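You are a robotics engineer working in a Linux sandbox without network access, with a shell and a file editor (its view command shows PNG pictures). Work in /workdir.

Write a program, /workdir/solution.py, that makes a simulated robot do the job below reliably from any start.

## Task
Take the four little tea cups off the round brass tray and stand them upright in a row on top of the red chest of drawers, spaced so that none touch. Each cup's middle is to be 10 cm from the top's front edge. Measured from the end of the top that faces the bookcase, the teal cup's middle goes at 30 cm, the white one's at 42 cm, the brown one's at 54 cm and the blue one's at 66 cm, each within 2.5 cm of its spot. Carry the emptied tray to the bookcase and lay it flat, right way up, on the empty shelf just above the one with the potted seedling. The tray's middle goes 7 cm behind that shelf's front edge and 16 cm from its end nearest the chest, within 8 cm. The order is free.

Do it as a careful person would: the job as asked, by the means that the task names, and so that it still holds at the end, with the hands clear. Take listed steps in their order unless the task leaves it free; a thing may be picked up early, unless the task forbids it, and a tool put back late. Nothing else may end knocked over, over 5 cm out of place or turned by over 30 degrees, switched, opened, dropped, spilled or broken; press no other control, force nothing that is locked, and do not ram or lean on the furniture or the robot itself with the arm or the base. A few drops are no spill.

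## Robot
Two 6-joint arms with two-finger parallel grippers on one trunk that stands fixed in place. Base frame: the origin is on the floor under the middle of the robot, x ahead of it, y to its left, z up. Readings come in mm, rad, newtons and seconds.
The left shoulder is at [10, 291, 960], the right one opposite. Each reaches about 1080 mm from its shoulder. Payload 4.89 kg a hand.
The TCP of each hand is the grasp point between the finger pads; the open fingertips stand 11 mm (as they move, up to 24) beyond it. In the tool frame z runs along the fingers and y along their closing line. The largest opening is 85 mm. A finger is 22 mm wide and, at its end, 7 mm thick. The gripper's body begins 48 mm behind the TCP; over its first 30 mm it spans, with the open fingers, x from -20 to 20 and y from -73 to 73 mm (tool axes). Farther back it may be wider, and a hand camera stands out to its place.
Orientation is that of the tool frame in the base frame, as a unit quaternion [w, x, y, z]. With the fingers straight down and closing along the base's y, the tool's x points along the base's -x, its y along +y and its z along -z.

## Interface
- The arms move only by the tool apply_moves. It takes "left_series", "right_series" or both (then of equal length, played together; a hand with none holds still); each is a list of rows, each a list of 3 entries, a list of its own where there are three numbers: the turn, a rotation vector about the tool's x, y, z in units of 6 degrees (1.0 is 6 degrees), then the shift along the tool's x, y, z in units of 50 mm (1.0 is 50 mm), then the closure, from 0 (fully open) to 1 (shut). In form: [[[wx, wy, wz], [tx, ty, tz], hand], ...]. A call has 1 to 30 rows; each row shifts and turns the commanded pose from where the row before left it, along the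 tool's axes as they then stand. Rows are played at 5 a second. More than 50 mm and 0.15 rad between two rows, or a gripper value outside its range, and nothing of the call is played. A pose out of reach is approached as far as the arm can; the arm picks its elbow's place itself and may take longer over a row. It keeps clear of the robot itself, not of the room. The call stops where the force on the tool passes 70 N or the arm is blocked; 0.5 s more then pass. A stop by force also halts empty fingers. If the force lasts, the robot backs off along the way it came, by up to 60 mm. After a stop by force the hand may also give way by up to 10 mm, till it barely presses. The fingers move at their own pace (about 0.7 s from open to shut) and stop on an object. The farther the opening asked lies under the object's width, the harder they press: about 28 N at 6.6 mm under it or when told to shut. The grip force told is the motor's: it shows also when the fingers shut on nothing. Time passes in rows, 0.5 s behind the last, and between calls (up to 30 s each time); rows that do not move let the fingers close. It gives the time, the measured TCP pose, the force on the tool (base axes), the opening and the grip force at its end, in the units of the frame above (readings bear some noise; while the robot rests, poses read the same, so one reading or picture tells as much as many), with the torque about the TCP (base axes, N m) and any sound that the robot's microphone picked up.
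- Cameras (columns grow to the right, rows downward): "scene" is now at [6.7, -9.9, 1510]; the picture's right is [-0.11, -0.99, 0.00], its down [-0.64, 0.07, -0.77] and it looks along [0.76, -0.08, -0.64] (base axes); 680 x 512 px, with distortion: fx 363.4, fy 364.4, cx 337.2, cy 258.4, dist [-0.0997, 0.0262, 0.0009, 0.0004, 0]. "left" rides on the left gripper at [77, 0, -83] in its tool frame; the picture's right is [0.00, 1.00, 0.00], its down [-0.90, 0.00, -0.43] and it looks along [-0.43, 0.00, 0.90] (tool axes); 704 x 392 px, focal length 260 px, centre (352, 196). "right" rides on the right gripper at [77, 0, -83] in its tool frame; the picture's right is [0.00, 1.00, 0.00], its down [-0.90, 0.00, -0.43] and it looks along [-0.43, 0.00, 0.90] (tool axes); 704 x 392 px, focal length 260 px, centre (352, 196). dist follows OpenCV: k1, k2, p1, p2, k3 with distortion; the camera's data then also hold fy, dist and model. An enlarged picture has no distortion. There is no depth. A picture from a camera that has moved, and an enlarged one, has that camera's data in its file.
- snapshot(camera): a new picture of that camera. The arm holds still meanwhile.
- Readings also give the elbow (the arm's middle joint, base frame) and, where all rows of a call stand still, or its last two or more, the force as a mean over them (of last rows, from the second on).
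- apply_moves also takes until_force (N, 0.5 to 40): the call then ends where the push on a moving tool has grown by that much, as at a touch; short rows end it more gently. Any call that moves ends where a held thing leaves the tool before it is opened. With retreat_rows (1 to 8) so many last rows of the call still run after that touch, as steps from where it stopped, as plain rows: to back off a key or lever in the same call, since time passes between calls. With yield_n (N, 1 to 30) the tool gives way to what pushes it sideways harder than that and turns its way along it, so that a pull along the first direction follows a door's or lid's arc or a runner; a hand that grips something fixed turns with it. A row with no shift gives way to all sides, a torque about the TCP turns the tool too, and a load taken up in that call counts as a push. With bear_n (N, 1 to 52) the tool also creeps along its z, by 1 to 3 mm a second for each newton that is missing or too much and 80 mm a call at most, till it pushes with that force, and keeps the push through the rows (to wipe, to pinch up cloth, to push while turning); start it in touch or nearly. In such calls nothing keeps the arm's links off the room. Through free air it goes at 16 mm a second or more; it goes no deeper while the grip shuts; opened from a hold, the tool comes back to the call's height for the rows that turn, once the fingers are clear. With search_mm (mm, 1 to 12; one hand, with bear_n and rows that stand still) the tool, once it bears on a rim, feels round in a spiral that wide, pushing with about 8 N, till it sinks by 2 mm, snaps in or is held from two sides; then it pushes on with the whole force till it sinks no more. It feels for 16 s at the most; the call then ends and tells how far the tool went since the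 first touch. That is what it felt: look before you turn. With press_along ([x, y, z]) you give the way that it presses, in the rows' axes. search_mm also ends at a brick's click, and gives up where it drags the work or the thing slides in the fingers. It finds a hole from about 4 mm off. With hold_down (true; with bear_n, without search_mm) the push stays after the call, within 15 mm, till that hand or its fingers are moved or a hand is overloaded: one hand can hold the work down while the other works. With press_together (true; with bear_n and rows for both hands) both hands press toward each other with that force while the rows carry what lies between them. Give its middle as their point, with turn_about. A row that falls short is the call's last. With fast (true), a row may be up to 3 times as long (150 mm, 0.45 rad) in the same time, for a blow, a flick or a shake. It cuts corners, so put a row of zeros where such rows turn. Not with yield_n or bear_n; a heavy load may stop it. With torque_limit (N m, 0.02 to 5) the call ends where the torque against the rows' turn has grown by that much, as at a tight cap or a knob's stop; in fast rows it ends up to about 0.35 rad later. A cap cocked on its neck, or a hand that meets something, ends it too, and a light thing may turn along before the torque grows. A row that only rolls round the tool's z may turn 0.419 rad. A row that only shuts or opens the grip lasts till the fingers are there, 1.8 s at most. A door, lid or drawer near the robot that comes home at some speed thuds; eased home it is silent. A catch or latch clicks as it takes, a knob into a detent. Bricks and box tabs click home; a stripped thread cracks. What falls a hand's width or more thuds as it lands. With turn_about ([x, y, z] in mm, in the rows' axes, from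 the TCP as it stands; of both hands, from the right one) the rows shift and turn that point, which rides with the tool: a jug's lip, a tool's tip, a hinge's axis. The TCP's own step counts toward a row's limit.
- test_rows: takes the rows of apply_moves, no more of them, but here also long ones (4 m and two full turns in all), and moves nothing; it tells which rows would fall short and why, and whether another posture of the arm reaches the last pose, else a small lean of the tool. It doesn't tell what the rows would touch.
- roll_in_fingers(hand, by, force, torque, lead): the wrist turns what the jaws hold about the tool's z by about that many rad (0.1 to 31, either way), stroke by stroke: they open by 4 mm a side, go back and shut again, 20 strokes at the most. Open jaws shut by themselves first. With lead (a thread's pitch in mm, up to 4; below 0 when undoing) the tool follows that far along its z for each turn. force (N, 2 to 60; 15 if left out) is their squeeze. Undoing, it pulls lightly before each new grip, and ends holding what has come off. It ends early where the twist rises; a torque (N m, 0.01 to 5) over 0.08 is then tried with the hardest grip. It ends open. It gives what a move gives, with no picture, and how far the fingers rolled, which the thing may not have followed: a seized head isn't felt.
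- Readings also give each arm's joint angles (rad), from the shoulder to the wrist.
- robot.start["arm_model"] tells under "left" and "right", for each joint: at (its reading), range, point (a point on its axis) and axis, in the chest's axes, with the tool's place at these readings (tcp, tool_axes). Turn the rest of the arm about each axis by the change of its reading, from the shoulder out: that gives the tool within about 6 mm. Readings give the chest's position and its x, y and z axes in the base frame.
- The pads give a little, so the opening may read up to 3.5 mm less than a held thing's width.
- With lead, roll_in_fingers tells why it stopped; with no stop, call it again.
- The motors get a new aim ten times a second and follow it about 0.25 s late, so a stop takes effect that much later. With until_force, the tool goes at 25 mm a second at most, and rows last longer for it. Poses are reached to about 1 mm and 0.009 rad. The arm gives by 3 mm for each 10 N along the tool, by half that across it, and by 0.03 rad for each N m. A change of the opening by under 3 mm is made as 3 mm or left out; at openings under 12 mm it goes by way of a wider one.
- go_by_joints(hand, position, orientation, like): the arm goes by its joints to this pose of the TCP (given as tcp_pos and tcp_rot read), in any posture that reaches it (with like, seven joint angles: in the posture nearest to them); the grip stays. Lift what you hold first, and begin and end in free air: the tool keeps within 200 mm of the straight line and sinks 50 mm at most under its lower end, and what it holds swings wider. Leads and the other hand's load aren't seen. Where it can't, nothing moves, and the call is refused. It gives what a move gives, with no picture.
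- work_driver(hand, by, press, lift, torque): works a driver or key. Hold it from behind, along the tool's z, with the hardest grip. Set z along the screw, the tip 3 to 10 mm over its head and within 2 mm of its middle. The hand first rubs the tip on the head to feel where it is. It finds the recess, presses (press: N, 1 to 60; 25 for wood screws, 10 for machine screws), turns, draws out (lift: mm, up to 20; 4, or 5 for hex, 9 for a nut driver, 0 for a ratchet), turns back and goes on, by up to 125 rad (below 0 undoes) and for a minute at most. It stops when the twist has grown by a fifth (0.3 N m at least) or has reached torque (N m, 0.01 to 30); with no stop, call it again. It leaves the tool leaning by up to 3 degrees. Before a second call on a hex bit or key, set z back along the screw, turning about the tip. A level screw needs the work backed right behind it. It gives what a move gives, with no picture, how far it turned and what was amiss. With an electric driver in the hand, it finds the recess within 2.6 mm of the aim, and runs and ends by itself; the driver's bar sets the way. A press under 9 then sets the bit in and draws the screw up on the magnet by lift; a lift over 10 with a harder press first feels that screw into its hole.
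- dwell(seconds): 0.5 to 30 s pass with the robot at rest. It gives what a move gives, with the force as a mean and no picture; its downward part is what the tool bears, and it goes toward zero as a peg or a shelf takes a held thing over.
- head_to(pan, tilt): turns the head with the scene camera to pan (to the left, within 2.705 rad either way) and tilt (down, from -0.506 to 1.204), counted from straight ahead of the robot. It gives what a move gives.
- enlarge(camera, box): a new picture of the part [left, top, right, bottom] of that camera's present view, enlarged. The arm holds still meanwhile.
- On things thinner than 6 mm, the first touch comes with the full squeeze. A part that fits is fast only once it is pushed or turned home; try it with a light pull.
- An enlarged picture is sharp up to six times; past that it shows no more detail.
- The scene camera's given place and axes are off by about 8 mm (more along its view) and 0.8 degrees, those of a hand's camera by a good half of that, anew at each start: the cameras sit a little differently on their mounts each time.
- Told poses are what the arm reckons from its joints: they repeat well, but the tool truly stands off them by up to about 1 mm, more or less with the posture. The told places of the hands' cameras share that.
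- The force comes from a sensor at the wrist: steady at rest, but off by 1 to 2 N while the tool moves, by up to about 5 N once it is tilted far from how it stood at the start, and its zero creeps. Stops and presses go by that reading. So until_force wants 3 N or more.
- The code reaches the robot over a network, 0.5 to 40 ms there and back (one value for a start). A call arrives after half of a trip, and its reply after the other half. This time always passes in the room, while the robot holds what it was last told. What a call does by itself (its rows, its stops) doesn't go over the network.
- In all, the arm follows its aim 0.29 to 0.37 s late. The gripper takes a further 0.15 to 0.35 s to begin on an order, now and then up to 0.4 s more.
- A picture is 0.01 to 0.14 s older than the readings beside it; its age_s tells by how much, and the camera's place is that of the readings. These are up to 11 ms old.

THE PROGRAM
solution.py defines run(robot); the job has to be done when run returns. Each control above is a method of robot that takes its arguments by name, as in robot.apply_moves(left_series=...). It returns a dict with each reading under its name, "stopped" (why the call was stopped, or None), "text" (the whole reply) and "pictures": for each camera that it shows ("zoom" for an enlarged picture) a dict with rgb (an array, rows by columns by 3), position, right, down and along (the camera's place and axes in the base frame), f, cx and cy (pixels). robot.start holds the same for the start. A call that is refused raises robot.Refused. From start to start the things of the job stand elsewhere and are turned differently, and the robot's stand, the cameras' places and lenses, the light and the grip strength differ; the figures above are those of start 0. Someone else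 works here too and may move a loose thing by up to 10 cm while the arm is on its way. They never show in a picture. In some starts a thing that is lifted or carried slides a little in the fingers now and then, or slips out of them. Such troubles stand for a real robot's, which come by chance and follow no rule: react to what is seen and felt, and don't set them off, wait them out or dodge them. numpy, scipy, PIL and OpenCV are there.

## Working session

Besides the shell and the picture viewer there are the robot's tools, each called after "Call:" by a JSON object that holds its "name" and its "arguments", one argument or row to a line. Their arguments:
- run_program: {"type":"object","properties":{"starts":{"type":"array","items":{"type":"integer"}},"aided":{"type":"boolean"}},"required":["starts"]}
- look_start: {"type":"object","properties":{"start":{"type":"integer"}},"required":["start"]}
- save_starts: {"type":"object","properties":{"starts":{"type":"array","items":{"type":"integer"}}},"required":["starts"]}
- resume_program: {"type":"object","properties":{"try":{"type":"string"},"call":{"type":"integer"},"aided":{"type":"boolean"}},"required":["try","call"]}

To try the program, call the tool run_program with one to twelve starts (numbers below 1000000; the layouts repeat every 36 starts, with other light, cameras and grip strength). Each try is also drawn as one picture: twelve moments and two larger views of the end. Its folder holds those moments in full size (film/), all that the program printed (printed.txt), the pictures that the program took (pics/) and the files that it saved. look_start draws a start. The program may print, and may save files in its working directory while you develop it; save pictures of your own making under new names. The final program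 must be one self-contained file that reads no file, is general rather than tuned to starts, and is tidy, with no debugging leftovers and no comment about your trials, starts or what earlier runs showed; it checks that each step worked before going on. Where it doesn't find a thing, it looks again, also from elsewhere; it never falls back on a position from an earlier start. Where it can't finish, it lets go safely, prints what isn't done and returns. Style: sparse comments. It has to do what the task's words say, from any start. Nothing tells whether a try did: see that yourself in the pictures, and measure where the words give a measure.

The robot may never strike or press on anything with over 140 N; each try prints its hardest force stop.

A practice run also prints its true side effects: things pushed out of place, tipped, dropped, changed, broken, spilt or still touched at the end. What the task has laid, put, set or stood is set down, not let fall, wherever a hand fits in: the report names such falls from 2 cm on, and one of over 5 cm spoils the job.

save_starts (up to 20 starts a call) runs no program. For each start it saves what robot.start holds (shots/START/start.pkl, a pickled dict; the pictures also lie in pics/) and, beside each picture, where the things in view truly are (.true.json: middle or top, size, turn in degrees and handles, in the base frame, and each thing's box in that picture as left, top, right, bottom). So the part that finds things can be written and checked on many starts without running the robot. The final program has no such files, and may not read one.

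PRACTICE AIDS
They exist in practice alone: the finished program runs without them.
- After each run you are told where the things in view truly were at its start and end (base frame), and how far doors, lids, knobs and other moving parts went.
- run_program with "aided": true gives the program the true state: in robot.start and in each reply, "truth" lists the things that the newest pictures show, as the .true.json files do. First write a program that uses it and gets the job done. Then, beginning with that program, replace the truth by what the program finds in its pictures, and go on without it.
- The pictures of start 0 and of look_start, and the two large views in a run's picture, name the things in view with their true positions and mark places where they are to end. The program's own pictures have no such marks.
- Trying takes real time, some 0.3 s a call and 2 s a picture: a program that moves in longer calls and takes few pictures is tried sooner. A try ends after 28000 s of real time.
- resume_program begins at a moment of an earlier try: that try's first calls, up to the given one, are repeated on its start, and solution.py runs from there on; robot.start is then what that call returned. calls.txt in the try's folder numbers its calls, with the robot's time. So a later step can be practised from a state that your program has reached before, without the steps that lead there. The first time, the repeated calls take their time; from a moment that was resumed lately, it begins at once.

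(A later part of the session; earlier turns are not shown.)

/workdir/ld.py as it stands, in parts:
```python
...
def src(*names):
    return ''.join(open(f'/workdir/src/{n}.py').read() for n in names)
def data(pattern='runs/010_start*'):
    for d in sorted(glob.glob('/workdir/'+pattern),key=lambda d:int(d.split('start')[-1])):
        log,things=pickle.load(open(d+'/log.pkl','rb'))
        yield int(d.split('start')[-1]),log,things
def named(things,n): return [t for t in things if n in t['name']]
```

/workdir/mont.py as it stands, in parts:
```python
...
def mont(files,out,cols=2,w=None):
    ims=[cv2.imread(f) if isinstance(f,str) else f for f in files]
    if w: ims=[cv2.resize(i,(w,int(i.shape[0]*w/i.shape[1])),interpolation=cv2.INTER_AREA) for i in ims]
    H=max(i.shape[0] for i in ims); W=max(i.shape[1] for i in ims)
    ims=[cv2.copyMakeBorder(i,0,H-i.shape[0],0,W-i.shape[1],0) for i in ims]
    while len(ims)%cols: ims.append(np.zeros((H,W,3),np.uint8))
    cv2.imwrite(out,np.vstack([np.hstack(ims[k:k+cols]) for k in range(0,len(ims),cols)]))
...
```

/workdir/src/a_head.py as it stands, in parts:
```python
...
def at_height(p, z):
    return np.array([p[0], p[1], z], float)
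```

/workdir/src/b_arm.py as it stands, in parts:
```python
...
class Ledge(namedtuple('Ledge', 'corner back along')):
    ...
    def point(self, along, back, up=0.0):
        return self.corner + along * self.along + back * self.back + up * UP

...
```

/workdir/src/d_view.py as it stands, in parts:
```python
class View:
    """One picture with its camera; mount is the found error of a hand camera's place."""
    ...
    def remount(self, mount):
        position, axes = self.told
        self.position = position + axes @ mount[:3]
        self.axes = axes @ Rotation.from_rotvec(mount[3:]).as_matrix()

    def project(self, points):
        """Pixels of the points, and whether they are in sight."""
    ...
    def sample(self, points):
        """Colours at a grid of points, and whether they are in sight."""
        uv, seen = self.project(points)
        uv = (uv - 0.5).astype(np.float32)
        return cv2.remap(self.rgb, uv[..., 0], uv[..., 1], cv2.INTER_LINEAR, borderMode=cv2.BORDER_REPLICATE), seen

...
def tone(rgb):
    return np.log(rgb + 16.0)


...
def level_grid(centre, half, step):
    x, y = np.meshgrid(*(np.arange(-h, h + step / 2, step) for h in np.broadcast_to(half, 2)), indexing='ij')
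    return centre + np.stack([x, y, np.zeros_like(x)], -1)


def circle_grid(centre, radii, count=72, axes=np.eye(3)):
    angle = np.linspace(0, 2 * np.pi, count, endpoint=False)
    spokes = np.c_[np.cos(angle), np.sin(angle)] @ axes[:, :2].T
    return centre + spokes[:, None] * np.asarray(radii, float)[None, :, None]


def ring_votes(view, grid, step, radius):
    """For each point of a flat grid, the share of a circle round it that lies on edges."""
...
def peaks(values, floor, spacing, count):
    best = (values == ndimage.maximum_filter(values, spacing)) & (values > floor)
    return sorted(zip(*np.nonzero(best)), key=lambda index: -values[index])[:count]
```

```bash
cd /workdir && cat src/proto.py src/collect.py ld.py mont.py fake.py
```

```text
def cup_clearance(points, cups, radius=0.0):
    least = 99.0
    for rim in cups:
        side = np.hypot(*(points[:, :2] - rim[:2]).T) - CUP_R
        top = points[:, 2] - rim[2]
        d = np.hypot(np.maximum(side, 0), np.maximum(top, 0)) + np.minimum(np.maximum(side, top), 0)
        least = min(least, float(np.min(d - radius)))
    return least


def grips(body, hand, rim, others, tilts=(0, 12, 22, -15, -25, -35), opening=76):
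    out = []
    for tilt, az in itertools.product(tilts, range(-180, 180, 10)):
        pose = Pose(rim, az, tilt).backed(-5)
        spheres = hand_spheres(pose.p, pose.axes)
        near = min(cup_clearance(finger_points(pose, opening), others), cup_clearance(spheres, others, spheres[:, 3]))
        if near < 3:
            continue
        room = body.clearance(hand, [pose, pose.moved(85 * UP)])
        if room > 12:
            out.append((min(near, 12) + 0.1 * min(room, 50) - 0.08 * abs(tilt), pose, near, room))
    return sorted(out, key=lambda g: -g[0])


def plan(body, rim, goal, others, hands=('left', 'right')):
    for hand in hands:
        drops = grips(body, hand, goal, others, opening=85)
        for score, pick, near, room in grips(body, hand, rim, others)[:12]:
            for _, drop, _, _ in sorted([d for d in drops if d[1].tilt == pick.tilt], key=lambda d: abs(wrap(d[1].az - pick.az)) * 0.02 - d[0])[:4]:
                if body.route(hand, drop.moved(60 * UP), pick.moved(55 * UP)):
                    return hand, pick, drop, near, room


def furniture(things):
    top = np.array(next(t for t in things if t['name'] == 'apothecary chest top')['top'])
    chest = Ledge(top + [-178, -490, 0], np.array([1., 0, 0]), np.array([0, 1., 0]))
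    return chest, Ledge(chest.corner + [71, -70, 190], np.array([1., 0, 0]), np.array([0, -1., 0]))


def tray_path(body, grip, end, centre, goal):
    """Poses that take the tray round the bookcase's side."""
    reach = gap(grip.p, centre)
    lane = -TRAY_R - 25
    here = body.shelf.local(centre)
    there = body.shelf.local(goal)
    z = grip.p[2] - centre[2]
    corners = [(here[0], here[1], here[2] + 25), (here[0], here[1], 30), (min(here[0] + 60, -90), lane, 30), (60, lane, 30), (there[0], lane + 50, 30), (there[0], there[1], 30)]
    corners = [Pose(body.shelf.point(*c), 0, 0) for c in corners]
    line = [q.p + z * UP for a, b in zip(corners, corners[1:]) for q in between(a, b, 20)]
    best = {0: (0.0, body.arms['right'].solve(grip)[0], [])}
    for p in line:
        new = {}
        for k in {k + d for k in best for d in (-1, 0, 1)}:
            az = grip.az + 3 * k
            pose = grip._replace(p=p - reach * heading(az), az=az)
            solved = body.arms['right'].solve(pose)
            if solved is None or body.room(solved[1]) < 15:
                continue
            q = solved[0]
            new[k] = min(((c + np.sum((q - last) ** 2), q, path + [pose]) for j, (c, last, path) in best.items() if abs(j - k) <= 1), key=lambda t: t[0])
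        best = new
    ends = [v for k, v in best.items() if abs(v[2][-1].az) <= 12]
    return min(ends, key=lambda t: t[0])[2] if ends else None


def run(robot):
    b = Body(robot)
    def truth():
        return robot.enlarge(camera='scene', box=[0, 0, 680, 512])['truth']
    def show(tag, hand, stop=None):
        s = b.state
        print(tag, s['time_s'], s[hand + '_tcp_pos'], 'F', s[hand + '_wrist_force'], 'T', s[hand + '_ft_torque'], 'w', s[hand + '_gripper_width'], s[hand + '_finger_force'], stop or '',
              [l for l in s['text'].split('\n') if not l.startswith(('left', 'right', 'chest', 'head', 'time', 'stopped'))] or '')
    def cups(th):
        return [t for t in th if t['name'] == 'tea cup']
    def brief(th):
        print('   T', [(t['name'][-3:], [int(v) for v in t['centre']], t['tilt']) for t in th if t['name'] in ('tea cup', 'offering tray')])
    things = robot.start['truth']
    b.chest, b.shelf = furniture(things)
    b.park('right')
    brief(things)
    H = b.chest.corner[2]
    for name in ['blue', 'brown', 'white', 'teal']:
        goal = b.chest.point(SPOT_ALONG[name], SPOT_BACK, CUP_H)
        for attempt in range(4):
            th = robot.snapshot(camera='scene')['truth'] + robot.snapshot(camera='left')['truth']
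            rims = list({tuple(t['centre']): at_height(t['centre'], t['foot_top_z'][1]) for t in cups(th) if t['tilt'] < 10}.values())
            if any(gap(r, goal) < 15 for r in rims):
                break
            todo = [r for r in rims if all(gap(r, b.chest.point(a, SPOT_BACK)) > 15 for a in SPOT_ALONG.values())]
            if not todo:
                break
            rim = max(todo, key=lambda r: r[1] - r[0] * .5)
            others = [r for r in rims if r is not rim]
            found = plan(b, rim, goal, others, ('left',))
            print(name, found)
            hand, pick, drop, _, _ = found
            b.grip[hand] = closure(76)
            b.travel(hand, pick.moved(85 * UP))
            th = robot.snapshot(camera=hand)['truth']; brief(th)
            if min(gap(t['centre'], rim) for t in cups(th)) > 2:
                print('MOVED'); continue
            stop = b.line(hand, pick, 10, until_force=5); show('down', hand, stop)
            th = robot.snapshot(camera=hand)['truth']
            if min(gap(t['centre'], rim) for t in cups(th)) > 2 or stop:
                print('MOVED LATE'); brief(th); b.line(hand, pick.moved(85 * UP)); continue
            b.jaws(hand, 50); show('shut', hand)
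            stop = b.line(hand, pick.moved(55 * UP), 15); show('lift', hand, stop)
            if not stop:
                stop = b.play(hand, b.route(hand, drop.moved(60 * UP), step=25)); show('carry', hand, stop)
            brief(robot.snapshot(camera=hand)['truth'])
            if not stop:
                stop = b.line(hand, drop.moved(15 * UP), 15)
            if stop:
                print('LOST', stop); b.state = robot.dwell(seconds=2); show('dwell', hand); brief(robot.snapshot(camera=hand)['truth'])
                b.jaws(hand, 85); b.line(hand, b.aim[hand].moved(60 * UP)); continue
            stop = b.line(hand, drop.moved(-8 * UP), 3, until_force=4); show('set', hand)
            b.jaws(hand, 80)
            b.line(hand, drop.moved(85 * UP))
    b.park('left')
    hand = 'right'
    for attempt in range(5):
        th = truth(); brief(th)
        tray = at_height(next(t for t in th if t['name'] == 'offering tray')['centre'], H)
        back = b.chest.local(tray)[1]
        if back > 64:
            hook = Pose(tray + [-70, 0, 8 + 18], 0, 15, 0)
            b.grip[hand] = closure(40)
            b.travel(hand, hook.moved(70 * UP))
            t2 = [t for t in robot.snapshot(camera=hand)['truth'] if t['name'] == 'offering tray'][0]
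            if gap(t2['centre'], tray) > 3:
                print('TRAY MOVED'); continue
            stop = b.line(hand, hook.moved(-6 * UP), 5, until_force=4); show('hook', hand, stop)
            b.line(hand, b.aim[hand].moved(3 * UP))
            stop = b.line(hand, b.aim[hand].moved([-(back - 55) - 14, 0, 0]), 6); show('drag', hand, stop)
            b.line(hand, b.aim[hand].moved([8, 0, 60]))
            continue
        grip = Pose(tray + [-98, 0, 10], 0, 70, 90)
        b.grip[hand] = closure(40)
        b.travel(hand, grip.backed(90).moved(80 * UP))
        b.line(hand, grip.backed(60))
        t2 = [t for t in robot.snapshot(camera=hand)['truth'] if t['name'] == 'offering tray'][0]
        if gap(t2['centre'], tray) > 3:
            print('TRAY MOVED'); b.line(hand, grip.backed(90).moved(80 * UP)); continue
        stop = b.line(hand, grip, 10, until_force=5); show('in', hand, stop)
        b.jaws(hand, 0); show('pinch', hand)
        stop = b.line(hand, grip.moved(25 * UP), 6); show('lift', hand, stop)
        goal = b.shelf.point(TRAY_ALONG, 60)
        path = tray_path(b, grip, -15, tray, goal)
        print('clear', [round(b.clearance(hand, [q])) if np.isfinite(b.clearance(hand, [q])) else None for q in path])
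        for i in range(0, len(path), 8):
            if stop: break
            stop = b.play(hand, path[i:i + 8]); show('carry', hand, stop)
            brief(robot.snapshot(camera=hand)['truth'])
        if stop:
            print('LOST', stop); b.state = robot.dwell(seconds=2); show('dwell', hand); brief(truth())
            b.jaws(hand, 40); b.line(hand, b.aim[hand].backed(60)); continue
        stop = b.line(hand, path[-1].moved(-30 * UP), 4); show('set', hand, stop)
        b.jaws(hand, 40)
        b.line(hand, b.aim[hand].backed(70)); show('out', hand)
        break
    brief(truth())
import pickle

def vantage(target, az, tilt, distance=260.0, roll=0.0):
    pose = Pose(target, az, tilt, roll)
    return pose.moved(-pose.axes @ np.array([77 - 0.216 * distance, 0, 0.976 * distance - 83]))


def varied_views(body, hand, target, count):
    options = [vantage(target, az, tilt) for tilt in (-35, -20, 0, 20, 32) for az in range(-180, 180, 15)]
    options = [pose for pose in options if body.clearance(hand, [pose]) > 40]
    angle = lambda a, b: Rotation.from_matrix(a.axes.T @ b.axes).magnitude()
    lean = lambda a, b: np.arccos(min(1.0, a.axes[:, 2] @ b.axes[:, 2]))
    chosen = []
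    while len(chosen) < count:
        if chosen:
            worth = lambda pose: min(min(angle(pose, c), 1.5) + 1.5 * lean(pose, c) for c in chosen)
        else:
            worth = lambda pose: -angle(pose, body.aim[hand])
        chosen.append(max(options, key=worth))
    return sorted(chosen, key=lambda pose: body.arms[hand].solve(pose)[0][5])


def run(robot):
    b = Body(robot)
    log = []
    def keep(tag, reply, name):
        log.append((tag, reply['pictures'][name], reply['truth']))
    things = robot.start['truth']
    tray = np.array(next(t for t in things if t['name'] == 'offering tray')['centre'])
    top = np.array(next(t for t in things if t['name'] == 'apothecary chest top')['top'])
    corner = top + [-178, -490, 0]
    robot.head_to(pan=-0.7, tilt=0.45)
    keep('case', robot.snapshot(camera='scene'), 'scene')
    b.park('left'); b.park('right')
    robot.head_to(pan=-0.1, tilt=0.62)
    reply = robot.snapshot(camera='scene'); keep('scene', reply, 'scene')
    p = reply['pictures']['scene']; d = tray - p['position']
    u, v = p['cx'] + p['f'] * (d @ p['right']) / (d @ p['along']), p['cy'] + p['f'] * (d @ p['down']) / (d @ p['along'])
    keep('zoom', robot.enlarge(camera='scene', box=[int(u - 80), int(v - 60), int(u + 80), int(v + 60)]), 'zoom')
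    X, Y = np.array([1., 0, 0]), np.array([0, 1., 0])
    b.chest = Ledge(tray + [-130, -250, 0], X, Y)
    b.shelf = Ledge(tray + [-30, -120, 0], X, -Y)
    target = at_height(tray, 998)
    for pose in varied_views(b, 'right', target, 4):
        b.travel('right', pose); keep('cal right', robot.snapshot(camera='right'), 'right')
    b.shelf = Ledge(corner + [0, -20, 0], X, -Y)
    for along, up, tilt, az in [(-150, 400, 55, -10), (-330, 250, 65, -25), (-200, 90, 80, -20)]:
        pose = Pose(corner + [-90, along, up], az, tilt)
        try:
            b.travel('right', pose); keep('shelf', robot.snapshot(camera='right'), 'right')
        except Trouble as e:
            print(e)
    b.park('right')
    b.shelf = Ledge(corner + [71, -70, 190], X, -Y)
    for pose in varied_views(b, 'left', target, 4):
        b.travel('left', pose); keep('cal left', robot.snapshot(camera='left'), 'left')
    for along, az, tilt in [(130, -160, -22), (420, -160, -22)]:
        pose = Pose(target, az, tilt)
        pose = pose._replace(p=tray + [0, along, 300] - pose.axes @ [77, 0, -83])
        try:
            b.travel('left', pose); keep('edge', robot.snapshot(camera='left'), 'left')
        except Trouble as e:
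            print(e)
    pickle.dump((log, things), open('log.pkl', 'wb'))
import pickle,glob,time,sys,os
from mont import mont
def src(*names):
    return ''.join(open(f'/workdir/src/{n}.py').read() for n in names)
def data(pattern='runs/010_start*'):
    for d in sorted(glob.glob('/workdir/'+pattern),key=lambda d:int(d.split('start')[-1])):
        log,things=pickle.load(open(d+'/log.pkl','rb'))
        yield int(d.split('start')[-1]),log,things
def named(things,n): return [t for t in things if n in t['name']]
import sys,cv2,numpy as np
def mont(files,out,cols=2,w=None):
    ims=[cv2.imread(f) if isinstance(f,str) else f for f in files]
    if w: ims=[cv2.resize(i,(w,int(i.shape[0]*w/i.shape[1])),interpolation=cv2.INTER_AREA) for i in ims]
    H=max(i.shape[0] for i in ims); W=max(i.shape[1] for i in ims)
    ims=[cv2.copyMakeBorder(i,0,H-i.shape[0],0,W-i.shape[1],0) for i in ims]
    while len(ims)%cols: ims.append(np.zeros((H,W,3),np.uint8))
    cv2.imwrite(out,np.vstack([np.hstack(ims[k:k+cols]) for k in range(0,len(ims),cols)]))
if __name__=='__main__':
    mont(sys.argv[3:],sys.argv[1],int(sys.argv[2]))
import pickle, json, numpy as np
from scipy.spatial.transform import Rotation
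class Fake:
    def __init__(s, n):
        s.start = pickle.load(open(f'/workdir/shots/{n}/start.pkl','rb'))
        s.start['truth'] = json.load(open(f'/workdir/shots/{n}/pics/000_right.true.json'))['things']
        s.st = dict(s.start); s.rows = 0
    def apply_moves(s, **kw):
        s.st = dict(s.st)
        for h in ('left','right'):
            if h+'_series' in kw:
                w,x,y,z = s.st[h+'_tcp_rot']; R = Rotation.from_quat([x,y,z,w]); p = np.array(s.st[h+'_tcp_pos'])
                for t,sh,g in kw[h+'_series']:
                    p = p + R.apply(np.array(sh)*50); R = R*Rotation.from_rotvec(np.array(t)*np.radians(6)); s.rows += 1
                x,y,z,w = R.as_quat(); s.st[h+'_tcp_rot']=[w,x,y,z]; s.st[h+'_tcp_pos']=list(p)
        return s.st
    def head_to(s, **kw): return s.st
    def snapshot(s, camera): return s.start
    def enlarge(s, camera, box): return dict(s.start, pictures={'zoom':None})
```

```bash
cd /workdir && cat > v1.py <<'EOF'
from ld import *
import cv2, numpy as np
for s,log,things in data():
    if s in (0,):
        print([t for t,_,_ in log])
        ims=[cv2.cvtColor(np.ascontiguousarray(p['rgb'][...,:3]),cv2.COLOR_RGB2BGR) for t,p,_ in log]
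        mont(ims,'pics/m.png',3,w=640)
        print(log[1][1].keys(), log[2][1].keys(), log[3][1].keys())
EOF
python3 v1.py
```

```text
['case', 'scene', 'zoom', 'cal right', 'cal right', 'cal right', 'cal right', 'shelf', 'shelf', 'shelf', 'cal left', 'cal left', 'cal left', 'cal left', 'edge', 'edge']
dict_keys(['position', 'right', 'down', 'along', 'f', 'cx', 'cy', 'fy', 'dist', 'model', 'age_s', 'rgb']) dict_keys(['position', 'right', 'down', 'along', 'f', 'cx', 'cy', 'age_s', 'rgb']) dict_keys(['position', 'right', 'down', 'along', 'f', 'cx', 'cy', 'age_s', 'rgb'])
```

View /workdir/pics/m.png

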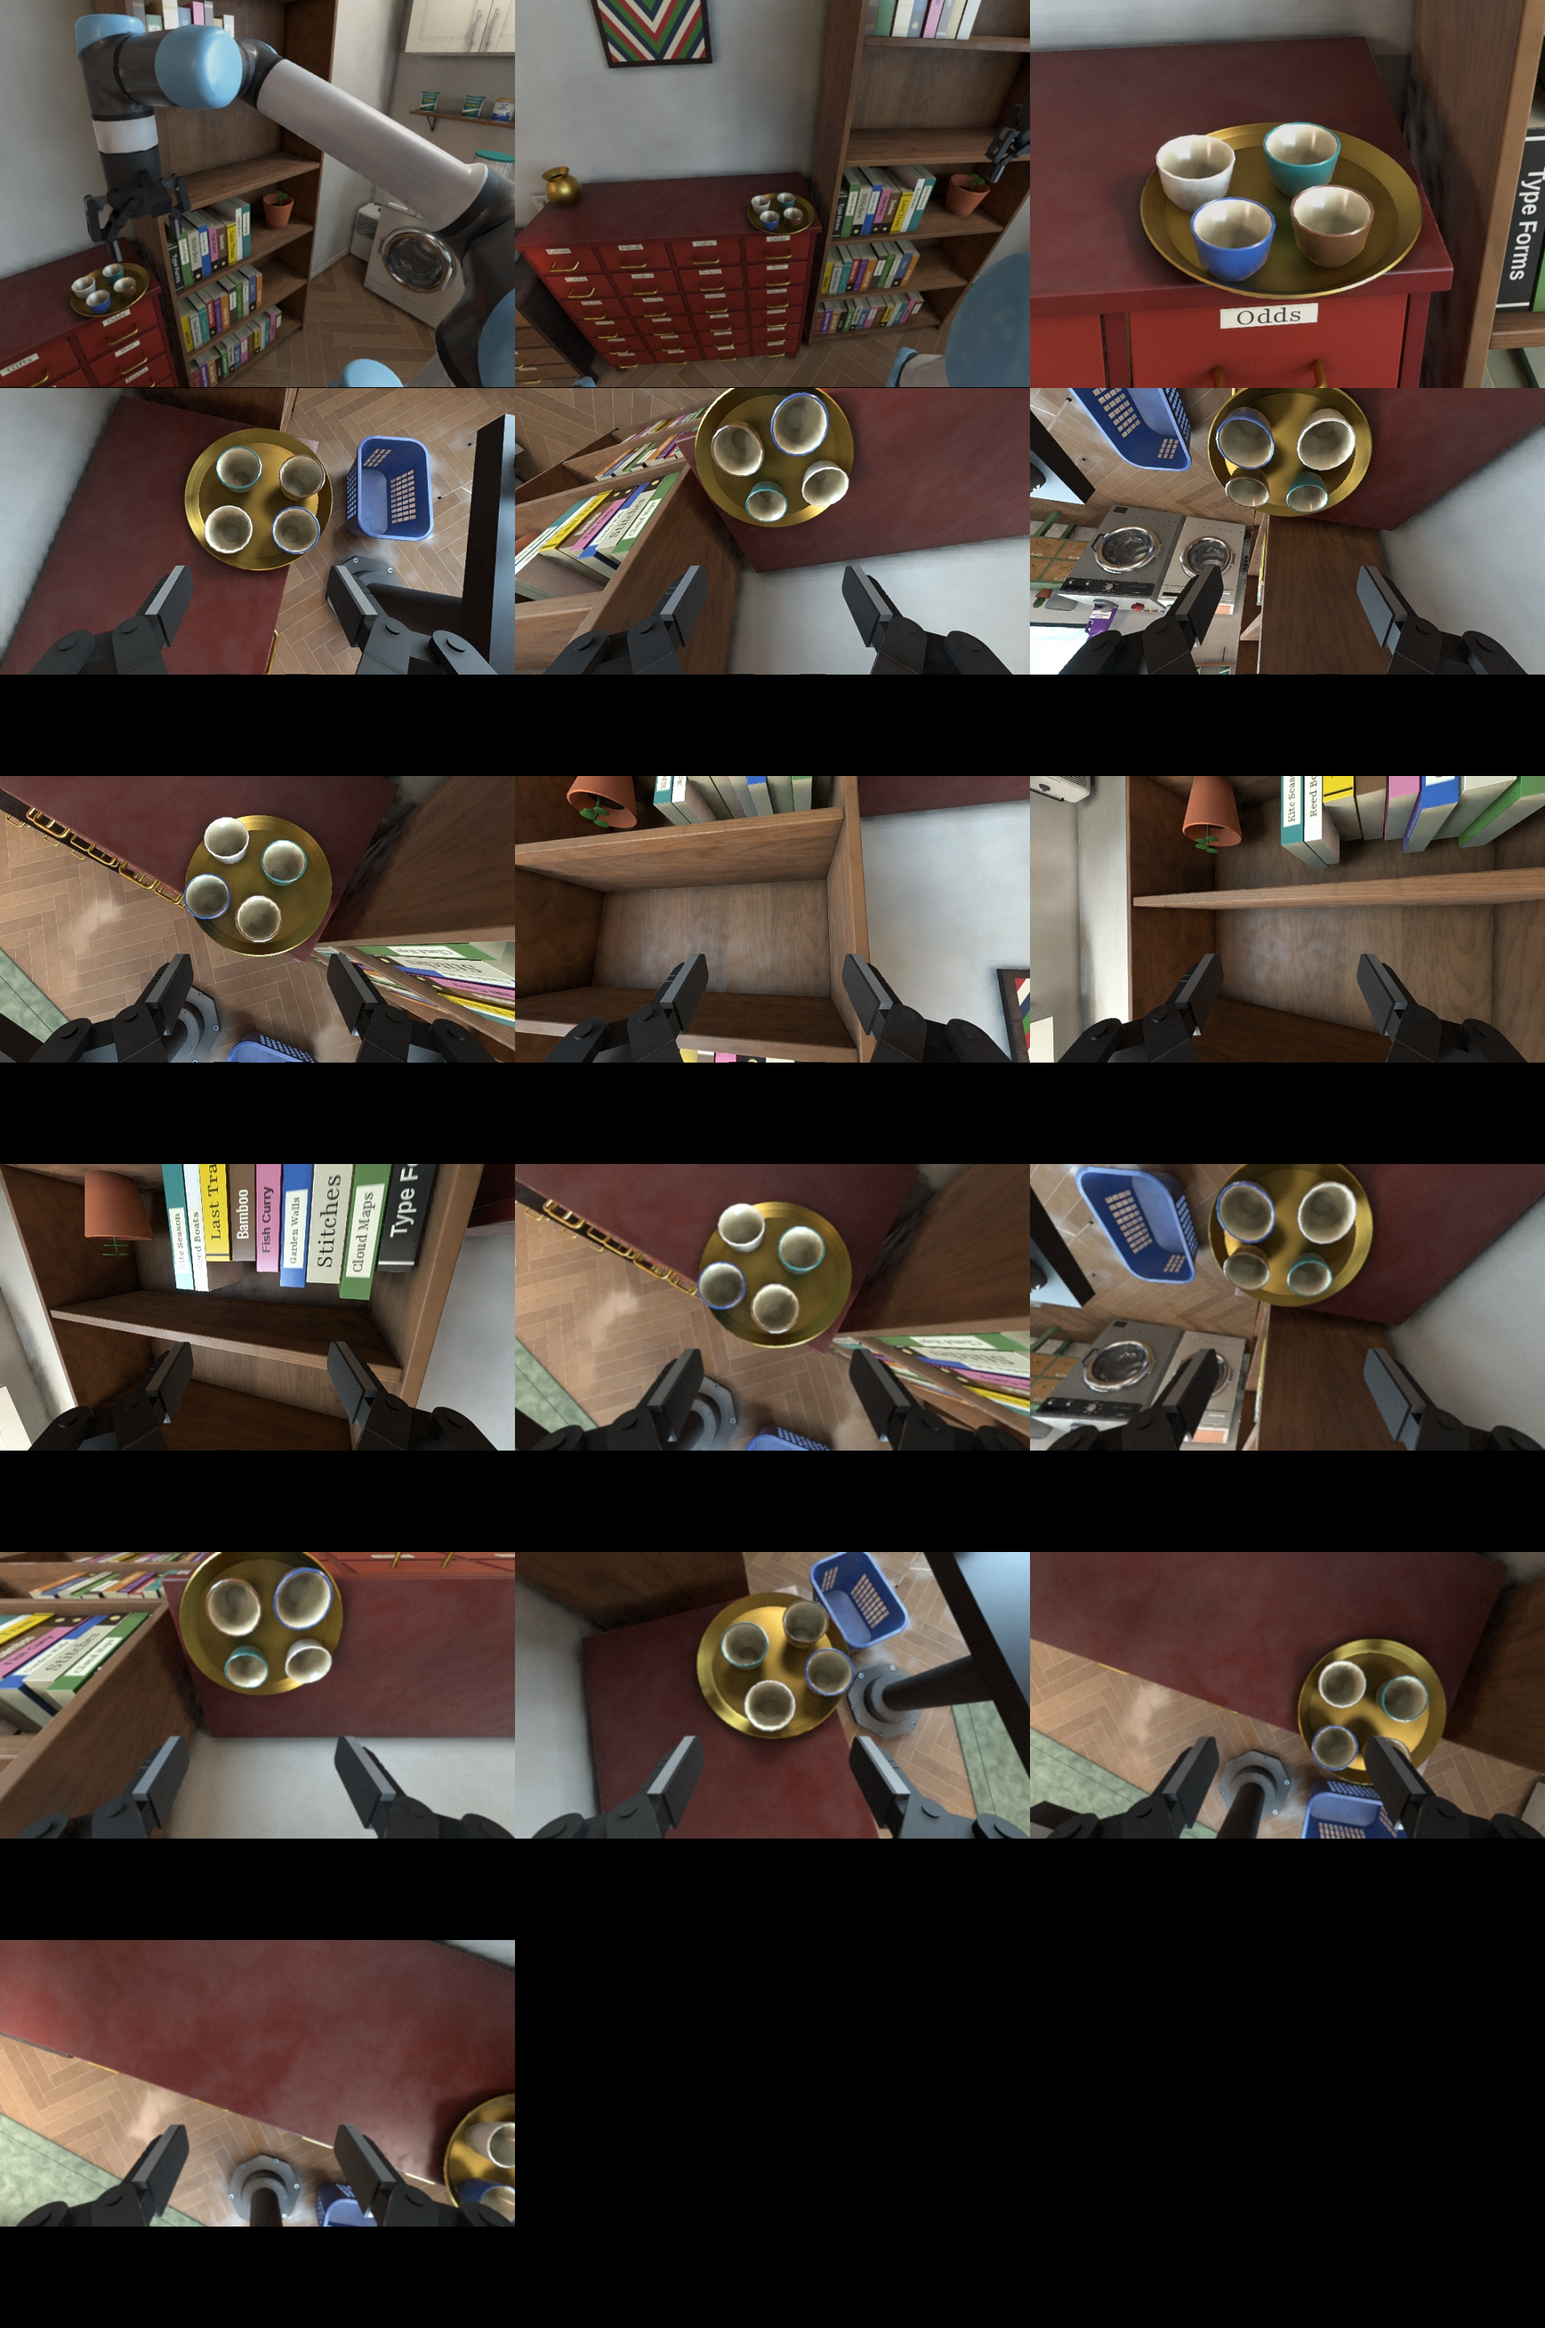

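```bash
cd /workdir && cat > src/e_find.py <<'EOF'


def fit_ring(view, centre, edges, reach):
    """Shifts and widens level circles till they lie on edges; gives their middle and scale."""
    step = reach / 16
    offsets = np.arange(-3 * reach, 3 * reach + step / 2, step)
    blur = 0.7 * np.linalg.norm(centre - view.position) / view.focal[0]
    response = 0
    for radius in edges:
        rgb, seen = view.sample(circle_grid(centre, radius + offsets))
        slope = np.linalg.norm(ndimage.gaussian_filter1d(tone(rgb), max(blur, 0.3) / step, axis=1, order=1), axis=-1)
        response = response + seen * slope / (slope + 0.25 * step)
    spokes = circle_grid(np.zeros(3), [1.0])[:, 0, :2]
    trials = np.array(list(itertools.product(range(-16, 17), range(-16, 17), range(-8, 9))))
    index = np.rint(trials[:, :2] @ spokes.T + trials[:, 2:]).astype(int) + len(offsets) // 2
    score = response[np.arange(len(spokes)), index].sum(1)
    x, y, wider = step * np.average(trials, 0, np.maximum(score - 0.98 * score.max(), 0) + 1e-12)
    return centre + [x, y, 0], 1 + wider / np.mean(edges)


RIM_EDGES = (28.3, 30.7)


def find_rims(view, centre, half):
    """The middles of the cup rims that lie level with the given point."""
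    grid = level_grid(centre, half, 1.0)
    votes = ring_votes(view, grid, 1.0, 29.8)
    return [fit_ring(view, grid[index], RIM_EDGES, 3.0)[0] for index in peaks(votes, 0.5, 55, 4)]
EOF
cat > t2.py <<'EOF'
from ld import *
exec(src('a_head','b_arm','c_move','d_view','e_find'))
np.set_printoptions(precision=1,suppress=True,linewidth=200)
def adjust(views, cams, sight, pts):
    names=sorted(set(cams))
    def unpack(x):
        P=np.c_[x[:8].reshape(4,2),np.full(4,x[8])]
        return P,{n:x[9+6*i:15+6*i] for i,n in enumerate(names)}
    def res(x):
        P,M=unpack(x); out=[]
        for v,c,s in zip(views,cams,sight):
            v.remount(M[c])
            for k,px in s:
                out.append((v.project(P[k])[0]-px)*np.linalg.norm(P[k]-v.position)/v.focal/0.4)
        for n in names: out.append(M[n]/(np.array([3,3,4,.006,.006,.006])*(2 if n=='scene' else 1)))
        return np.concatenate(out)
    x0=np.r_[pts[:,:2].ravel(),pts[0,2],np.zeros(6*len(names))]
    r=least_squares(res,x0,loss='soft_l1',x_scale='jac')
    f=res(r.x)[:-6*len(names)]*.4
    return unpack(r.x),f
if __name__=='__main__':
  allM={}
  for s,log,things in data():
    cups=np.array([at_height(t['centre'],t['foot_top_z'][1]) for t in named(things,'tea cup')])
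    views,cams,sight=[],[],[]
    t0=time.time(); sc=[]
    for tag,p,_ in log:
        if tag.startswith('cal') or tag=='zoom':
            v=View(p,85 if tag!='zoom' else None)
            r=find_rims(v,cups.mean(0)+[0,0,0],110)
            ss=[]
            for q in r:
                k=np.argmin(np.linalg.norm(cups-q,axis=1)); ss.append((k,v.project(q)[0]))
            views.append(v);cams.append('scene' if tag=='zoom' else tag[4:]);sight.append(ss)
    t1=time.time()
    (P,M),f=adjust(views,cams,sight,cups+3)
    print(s,[len(x) for x in sight],'rms %.2f max %.2f'%(f.std(),np.abs(f).max()),'err',(P-cups).ravel(),'t %.1f %.1f'%(t1-t0,time.time()-t1))
    print('     ',{n:np.r_[m[:3],np.degrees(m[3:])] for n,m in M.items()})
    allM[s]=M
  pickle.dump(allM,open('mounts.pkl','wb'))
EOF
python3 t2.py
python3 - <<'EOF'
import json,numpy as np
out=[]
for n in range(36):
    th={}
    for c in ('scene','left','right'):
        for t in json.load(open(f'/workdir/shots/{n}/pics/000_{c}.true.json'))['things']: th.setdefault(t['name'],t)
    top=np.array(th['apothecary chest top']['top']); c=top+[-178,-490,0]
    pot=[t for k,t in th.items() if 'pot' in k and 'seed' not in k]
    if pot:
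        p=np.array(pot[0]['centre'])-c; out.append((round(np.hypot(p[1]-660,p[0]-100)),int(p[1]),int(p[0]),n))
print(len(out),sorted(out)[:14]); print(pot[0])
EOF
```

```text
0 [4, 4, 4, 4, 4, 4, 4, 4, 4] rms 0.98 max 2.99 err [ 2.4 -0.5 -1.2  1.5  0.6 -1.2  1.4 -0.3 -1.2  0.9  0.8 -1.2] t 0.8 0.8
      {'left': array([-3.1, -3.6, 12.3,  0.1,  0. , -0.2]), 'right': array([-0.9,  0.4,  3.3, -0.1, -0.2,  0.2]), 'scene': array([ 5. , -3. , -1.6,  0.6,  0. , -0.3])}
5 [4, 4, 4, 4, 4, 4, 4, 4, 4] rms 0.44 max 1.29 err [ 0.4 -0.3 -0.8 -0.2 -0.7 -0.8  0.5 -0.3 -0.8 -0.8 -0.3 -0.8] t 0.8 0.7
      {'left': array([ 1.9, -2.3, -4.4, -0. , -0.1, -0.6]), 'right': array([-2.3,  0.3,  4.4, -0.1, -0.2,  0.1]), 'scene': array([4.7, 0.2, 2.4, 0. , 0.2, 0.3])}
6 [4, 4, 4, 4, 4, 4, 4, 4, 4] rms 0.45 max 1.44 err [-0.4  0.2  0.3 -0.8  0.8  0.3 -0.1  0.   0.3 -1.   0.1  0.3] t 0.8 0.8
      {'left': array([-4.6,  2.4,  3.7, -0.3, -0.1, -0.2]), 'right': array([-1.8, -2.3,  2.2,  0.3, -0.1,  0.1]), 'scene': array([-3. ,  1.4, -5. ,  0. , -0.1, -0.5])}
9 [4, 4, 4, 4, 4, 4, 4, 4, 4] rms 0.44 max 1.28 err [-0.2 -0.1 -1.3 -0.6  0.3 -1.3  0.8  1.  -1.3  0.6 -0.2 -1.3] t 0.8 0.8
      {'left': array([-0.6, -4.1,  0.5,  0. , -0.2, -0.2]), 'right': array([ 0.9, -3.6,  5.1,  0.3,  0.3,  0.1]), 'scene': array([ 9.1,  3.2, -6.5, -0.5,  0.4,  0.1])}
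10 [4, 4, 4, 4, 4, 4, 4, 4, 4] rms 0.37 max 1.15 err [ 1.   0.6 -0.8  0.5 -0.  -0.8  1.6 -0.1 -0.8  0.9  0.5 -0.8] t 0.7 0.9
      {'left': array([4.5, 0.5, 2.1, 0.2, 0.1, 0.3]), 'right': array([ 6.4, -0.6, -8.5,  0.3,  0.3,  0.1]), 'scene': array([ 4.6,  2.8,  6.2,  0.3,  0.6, -0.6])}
12 [4, 4, 4, 4, 4, 4, 4, 4, 4] rms 0.40 max 1.12 err [-0.5 -0.3 -0.6 -0.7 -0.4 -0.6  0.1 -0.2 -0.6  0.6 -0.6 -0.6] t 0.7 0.7
      {'left': array([ 0.6, -3.4, -3.7, -0.1,  0.2, -0.1]), 'right': array([-1.3, -0.8,  0.9, -0.3, -0.2,  0.2]), 'scene': array([ 1.6,  1.3,  3.7, -0.1,  0. ,  0.4])}
13 [4, 4, 4, 4, 4, 4, 4, 4, 4] rms 0.53 max 1.59 err [ 2.  -0.3 -0.2  1.7  0.7 -0.2  1.5 -0.3 -0.2  0.6 -0.1 -0.2] t 0.7 0.9
      {'left': array([ 2.2,  1. , -3.3, -0. ,  0.1, -0.3]), 'right': array([ 1.4, -0.8, -2.3,  1. , -0.2,  0.1]), 'scene': array([ 3.8,  2.6,  8.9, -0.2,  0.6, -0.2])}
14 [4, 4, 4, 4, 4, 4, 4, 4, 4] rms 0.55 max 1.54 err [ 0.6  1.3 -1.9  0.3  0.5 -1.9  2.   1.  -1.9  1.1  0.3 -1.9] t 0.7 0.7
      {'left': array([ 2.9,  1.2,  6.1,  0.2,  0.1, -0.1]), 'right': array([ 1.2,  7. ,  2.6, -0.2, -0.3, -0.4]), 'scene': array([-0.7,  0.3,  2.9, -0.5, -0.3,  0.6])}
16 [4, 4, 4, 4, 4, 4, 4, 4, 4] rms 0.45 max 1.55 err [-0.6  0.6  0.3 -0.8  1.1  0.3  0.7  0.8  0.3 -0.1  1.   0.3] t 0.7 0.8
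      {'left': array([ 0.2, -0.5,  0.4, -0. ,  0. , -0.2]), 'right': array([ 0.4,  1.7, -6.2,  0. , -0. ,  0.1]), 'scene': array([ 2.2,  0.5, 15.5, -0.4,  0.4, -0.2])}
22 [4, 4, 4, 4, 4, 4, 4, 4, 4] rms 0.35 max 1.28 err [-1.4 -0.1 -1.  -1.4  0.3 -1.   0.1  0.5 -1.  -0.9 -0.7 -1. ] t 0.7 0.9
      {'left': array([ -1.9,  -4.3, -12.4,   0. ,   0. ,  -0.1]), 'right': array([-2.5, -1.4,  5.3,  0.1, -0.1, -0.2]), 'scene': array([-6.2, -3.6,  0.7,  0.1, -0.1,  0.5])}Traceback (most recent call last):
  File "<stdin>", line 10, in <module>
KeyError: 'centre'
```

```bash
cd /workdir && cat > t3.py <<'EOF'
from t2 import *
Ms=pickle.load(open('mounts.pkl','rb'))
ims=[]
for s,log,things in data():
    if s not in (0,14): continue
    cups=np.array([at_height(t['centre'],t['foot_top_z'][1]) for t in named(things,'tea cup')])
    for tag,p,_ in log:
        if tag.startswith('cal left') or tag=='zoom':
            v=View(p,85 if tag!='zoom' else None,Ms[s]['scene' if tag=='zoom' else 'left'])
            for c in cups:
                g=level_grid(c,40,0.4); rgb,_=v.sample(g); im=cv2.cvtColor(rgb.clip(0,255).astype(np.uint8),cv2.COLOR_RGB2BGR)
                q,sc=fit_ring(v,c,RIM_EDGES,3.0)
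                for r in RIM_EDGES:
                    for a in np.linspace(0,6.283,36):
                        x,y=(q-c)[:2]+r*sc*np.array([np.cos(a),np.sin(a)])
                        cv2.circle(im,(int(round(y/.4+100)),int(round(x/.4+100))),0,(0,0,255),-1)
                cv2.putText(im,'%.1f %.1f %.3f'%(*(q-c)[:2],sc),(2,12),0,.45,(0,255,0))
                ims.append(im)
mont(ims,'pics/m.png',8)
EOF
python3 t3.py
```

```text
(no output)
```

View /workdir/pics/m.png

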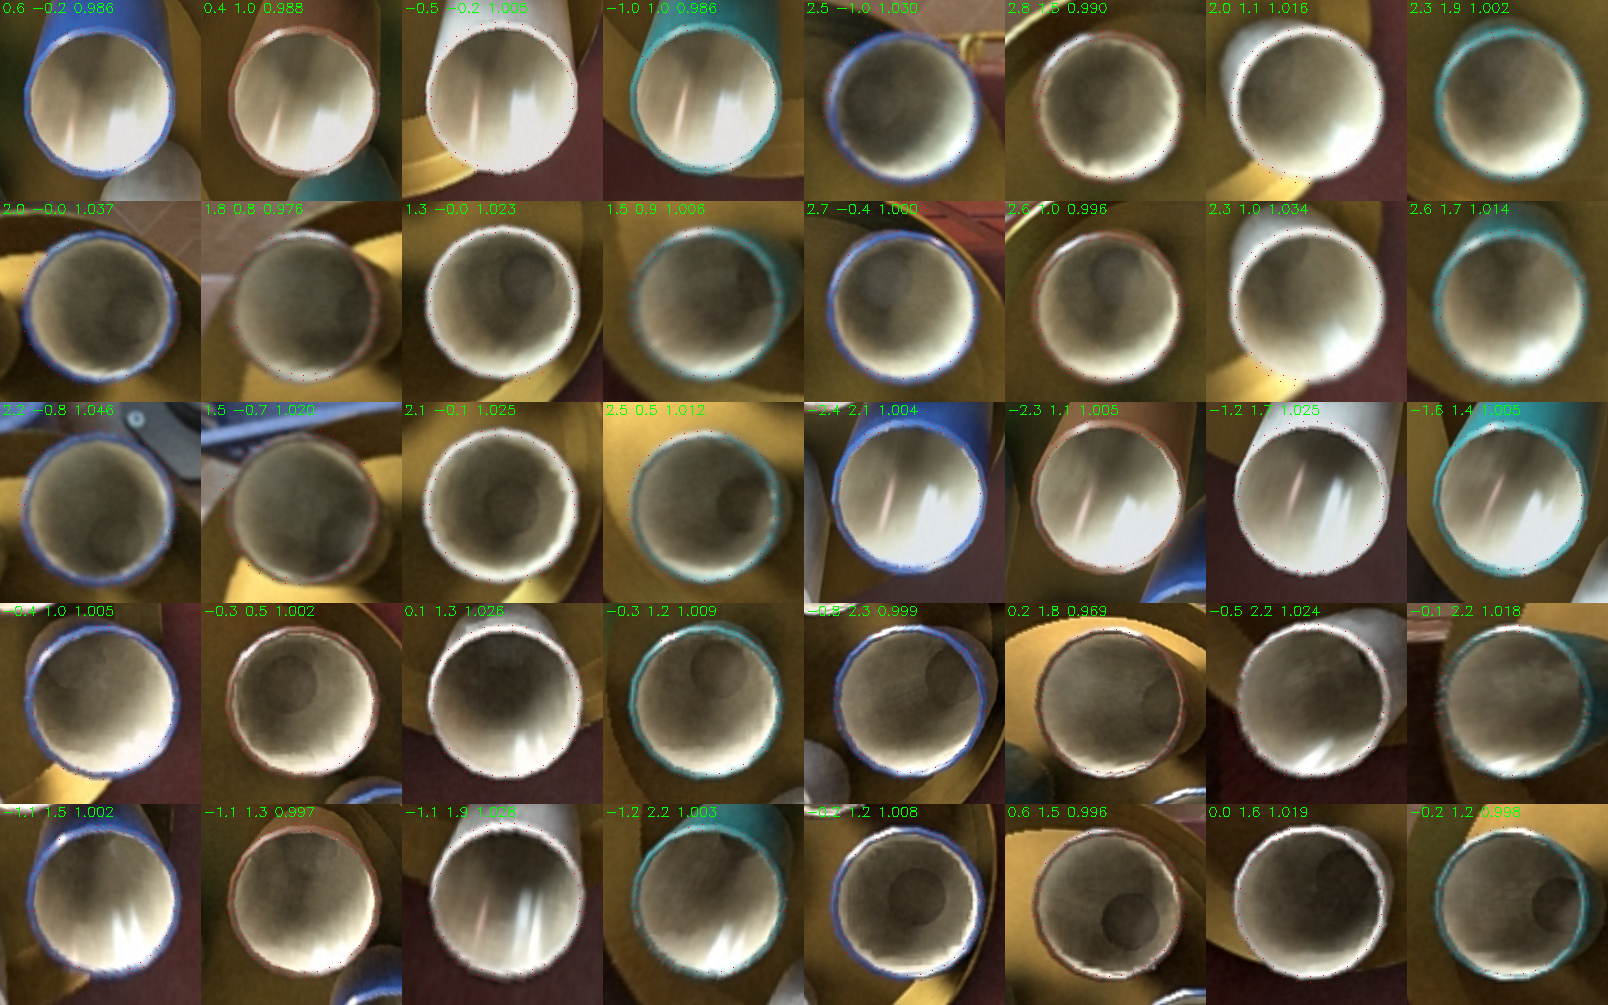

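```bash
cd /workdir && python3 - <<'EOF'
import json,numpy as np
out=[]
for n in range(36):
    th={}
    for c in ('scene','left','right'):
        for t in json.load(open(f'/workdir/shots/{n}/pics/000_{c}.true.json'))['things']: th.setdefault(t['name'],t)
    top=np.array(th['apothecary chest top']['top']); c=top+[-178,-490,0]
    if n==0: print(list(th))
    pot=[t for k,t in th.items() if 'pot' in k.split() and 'seed' not in k]
    if pot:
        p=np.array(pot[0]['centre'])-c; out.append((round(np.hypot(p[1]-660,p[0]-100)),int(p[1]),int(p[0]),n)); pp=pot[0]
print(len(out),sorted(out)[:14]); print(pp)
EOF
cat > t4.py <<'EOF'
from t2 import *
ims=[]
for s,log,things in data():
    p=[p for t,p,_ in log if t=='scene'][0]
    ims.append(cv2.cvtColor(np.ascontiguousarray(p['rgb'][...,:3]),cv2.COLOR_RGB2BGR)[:400])
mont(ims[1:],'pics/m.png',3,w=600)
EOF
python3 t4.py
```

```text
['tea cup', 'apothecary chest top', 'offering tray', 'bookcase fourth shelf']
0 []Traceback (most recent call last):
  File "<stdin>", line 12, in <module>
NameError: name 'pp' is not defined. Did you mean: 'np'?
```

View /workdir/pics/m.png

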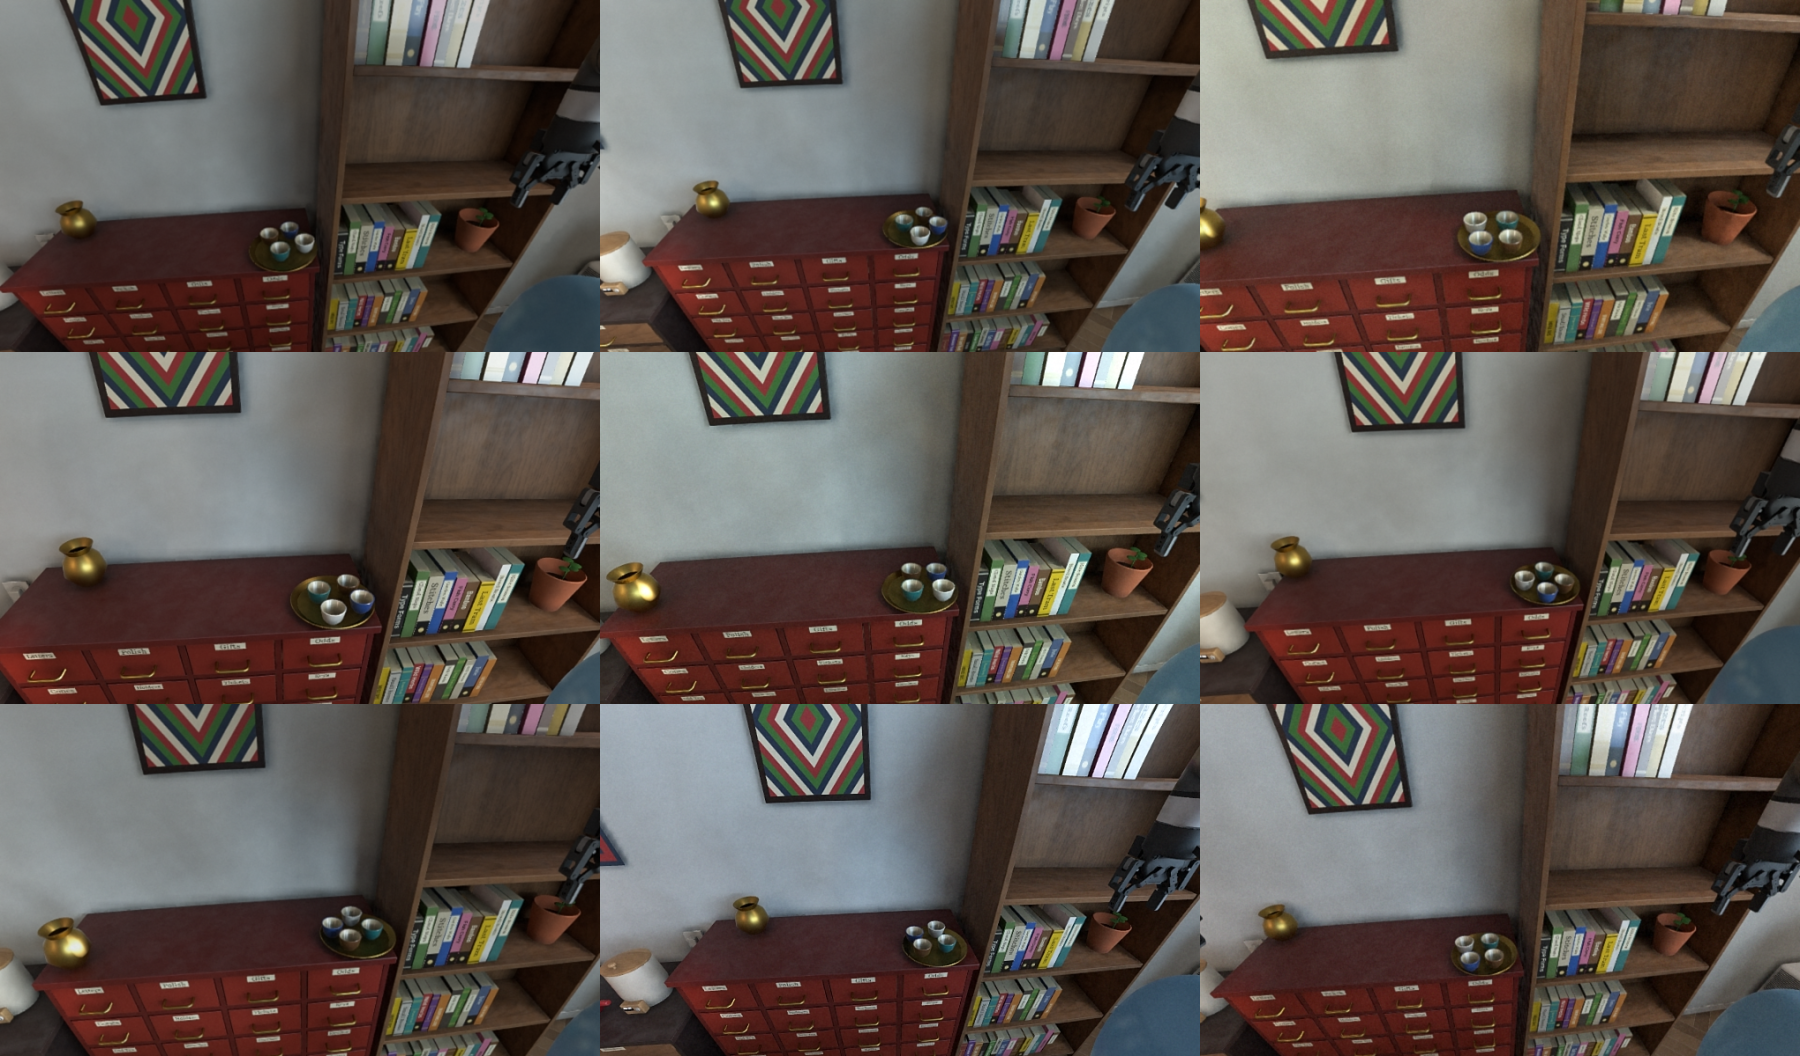

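```bash
cd /workdir && python3 - <<'EOF'
import json,numpy as np,collections
out=[];names=collections.Counter()
for n in range(36):
    th={}
    for c in ('scene','left','right'):
        for t in json.load(open(f'/workdir/shots/{n}/pics/000_{c}.true.json'))['things']: th.setdefault(t['name'],t)
    names.update(th.keys())
    top=np.array(th['apothecary chest top']['top']); c=top+[-178,-490,0]
    pot=[t for k,t in th.items() if k not in ('tea cup', 'apothecary chest top', 'offering tray') and 'centre' in t and t['centre'][1]>c[1]+500 and t['centre'][2]>950]
    if pot:
        p=np.array(pot[0]['centre'])-c; out.append((round(np.hypot(p[1]-660,p[0]-100)),int(p[1]),int(p[0]),n)); pp=pot[0]
print(names)
print(len(out),sorted(out)); print(pp)
from ld import *
for s,log,things in data():
    print(s,{t['name'] for _,_,th in log for t in th}); 
    print([t for _,_,th in log for t in th if 'seed' in t['name']][:1]); break
EOF
```

```text
Counter({'tea cup': 36, 'apothecary chest top': 36, 'offering tray': 36, 'bookcase fourth shelf': 34})
0 []Traceback (most recent call last):
  File "<stdin>", line 13, in <module>
NameError: name 'pp' is not defined. Did you mean: 'np'?
```

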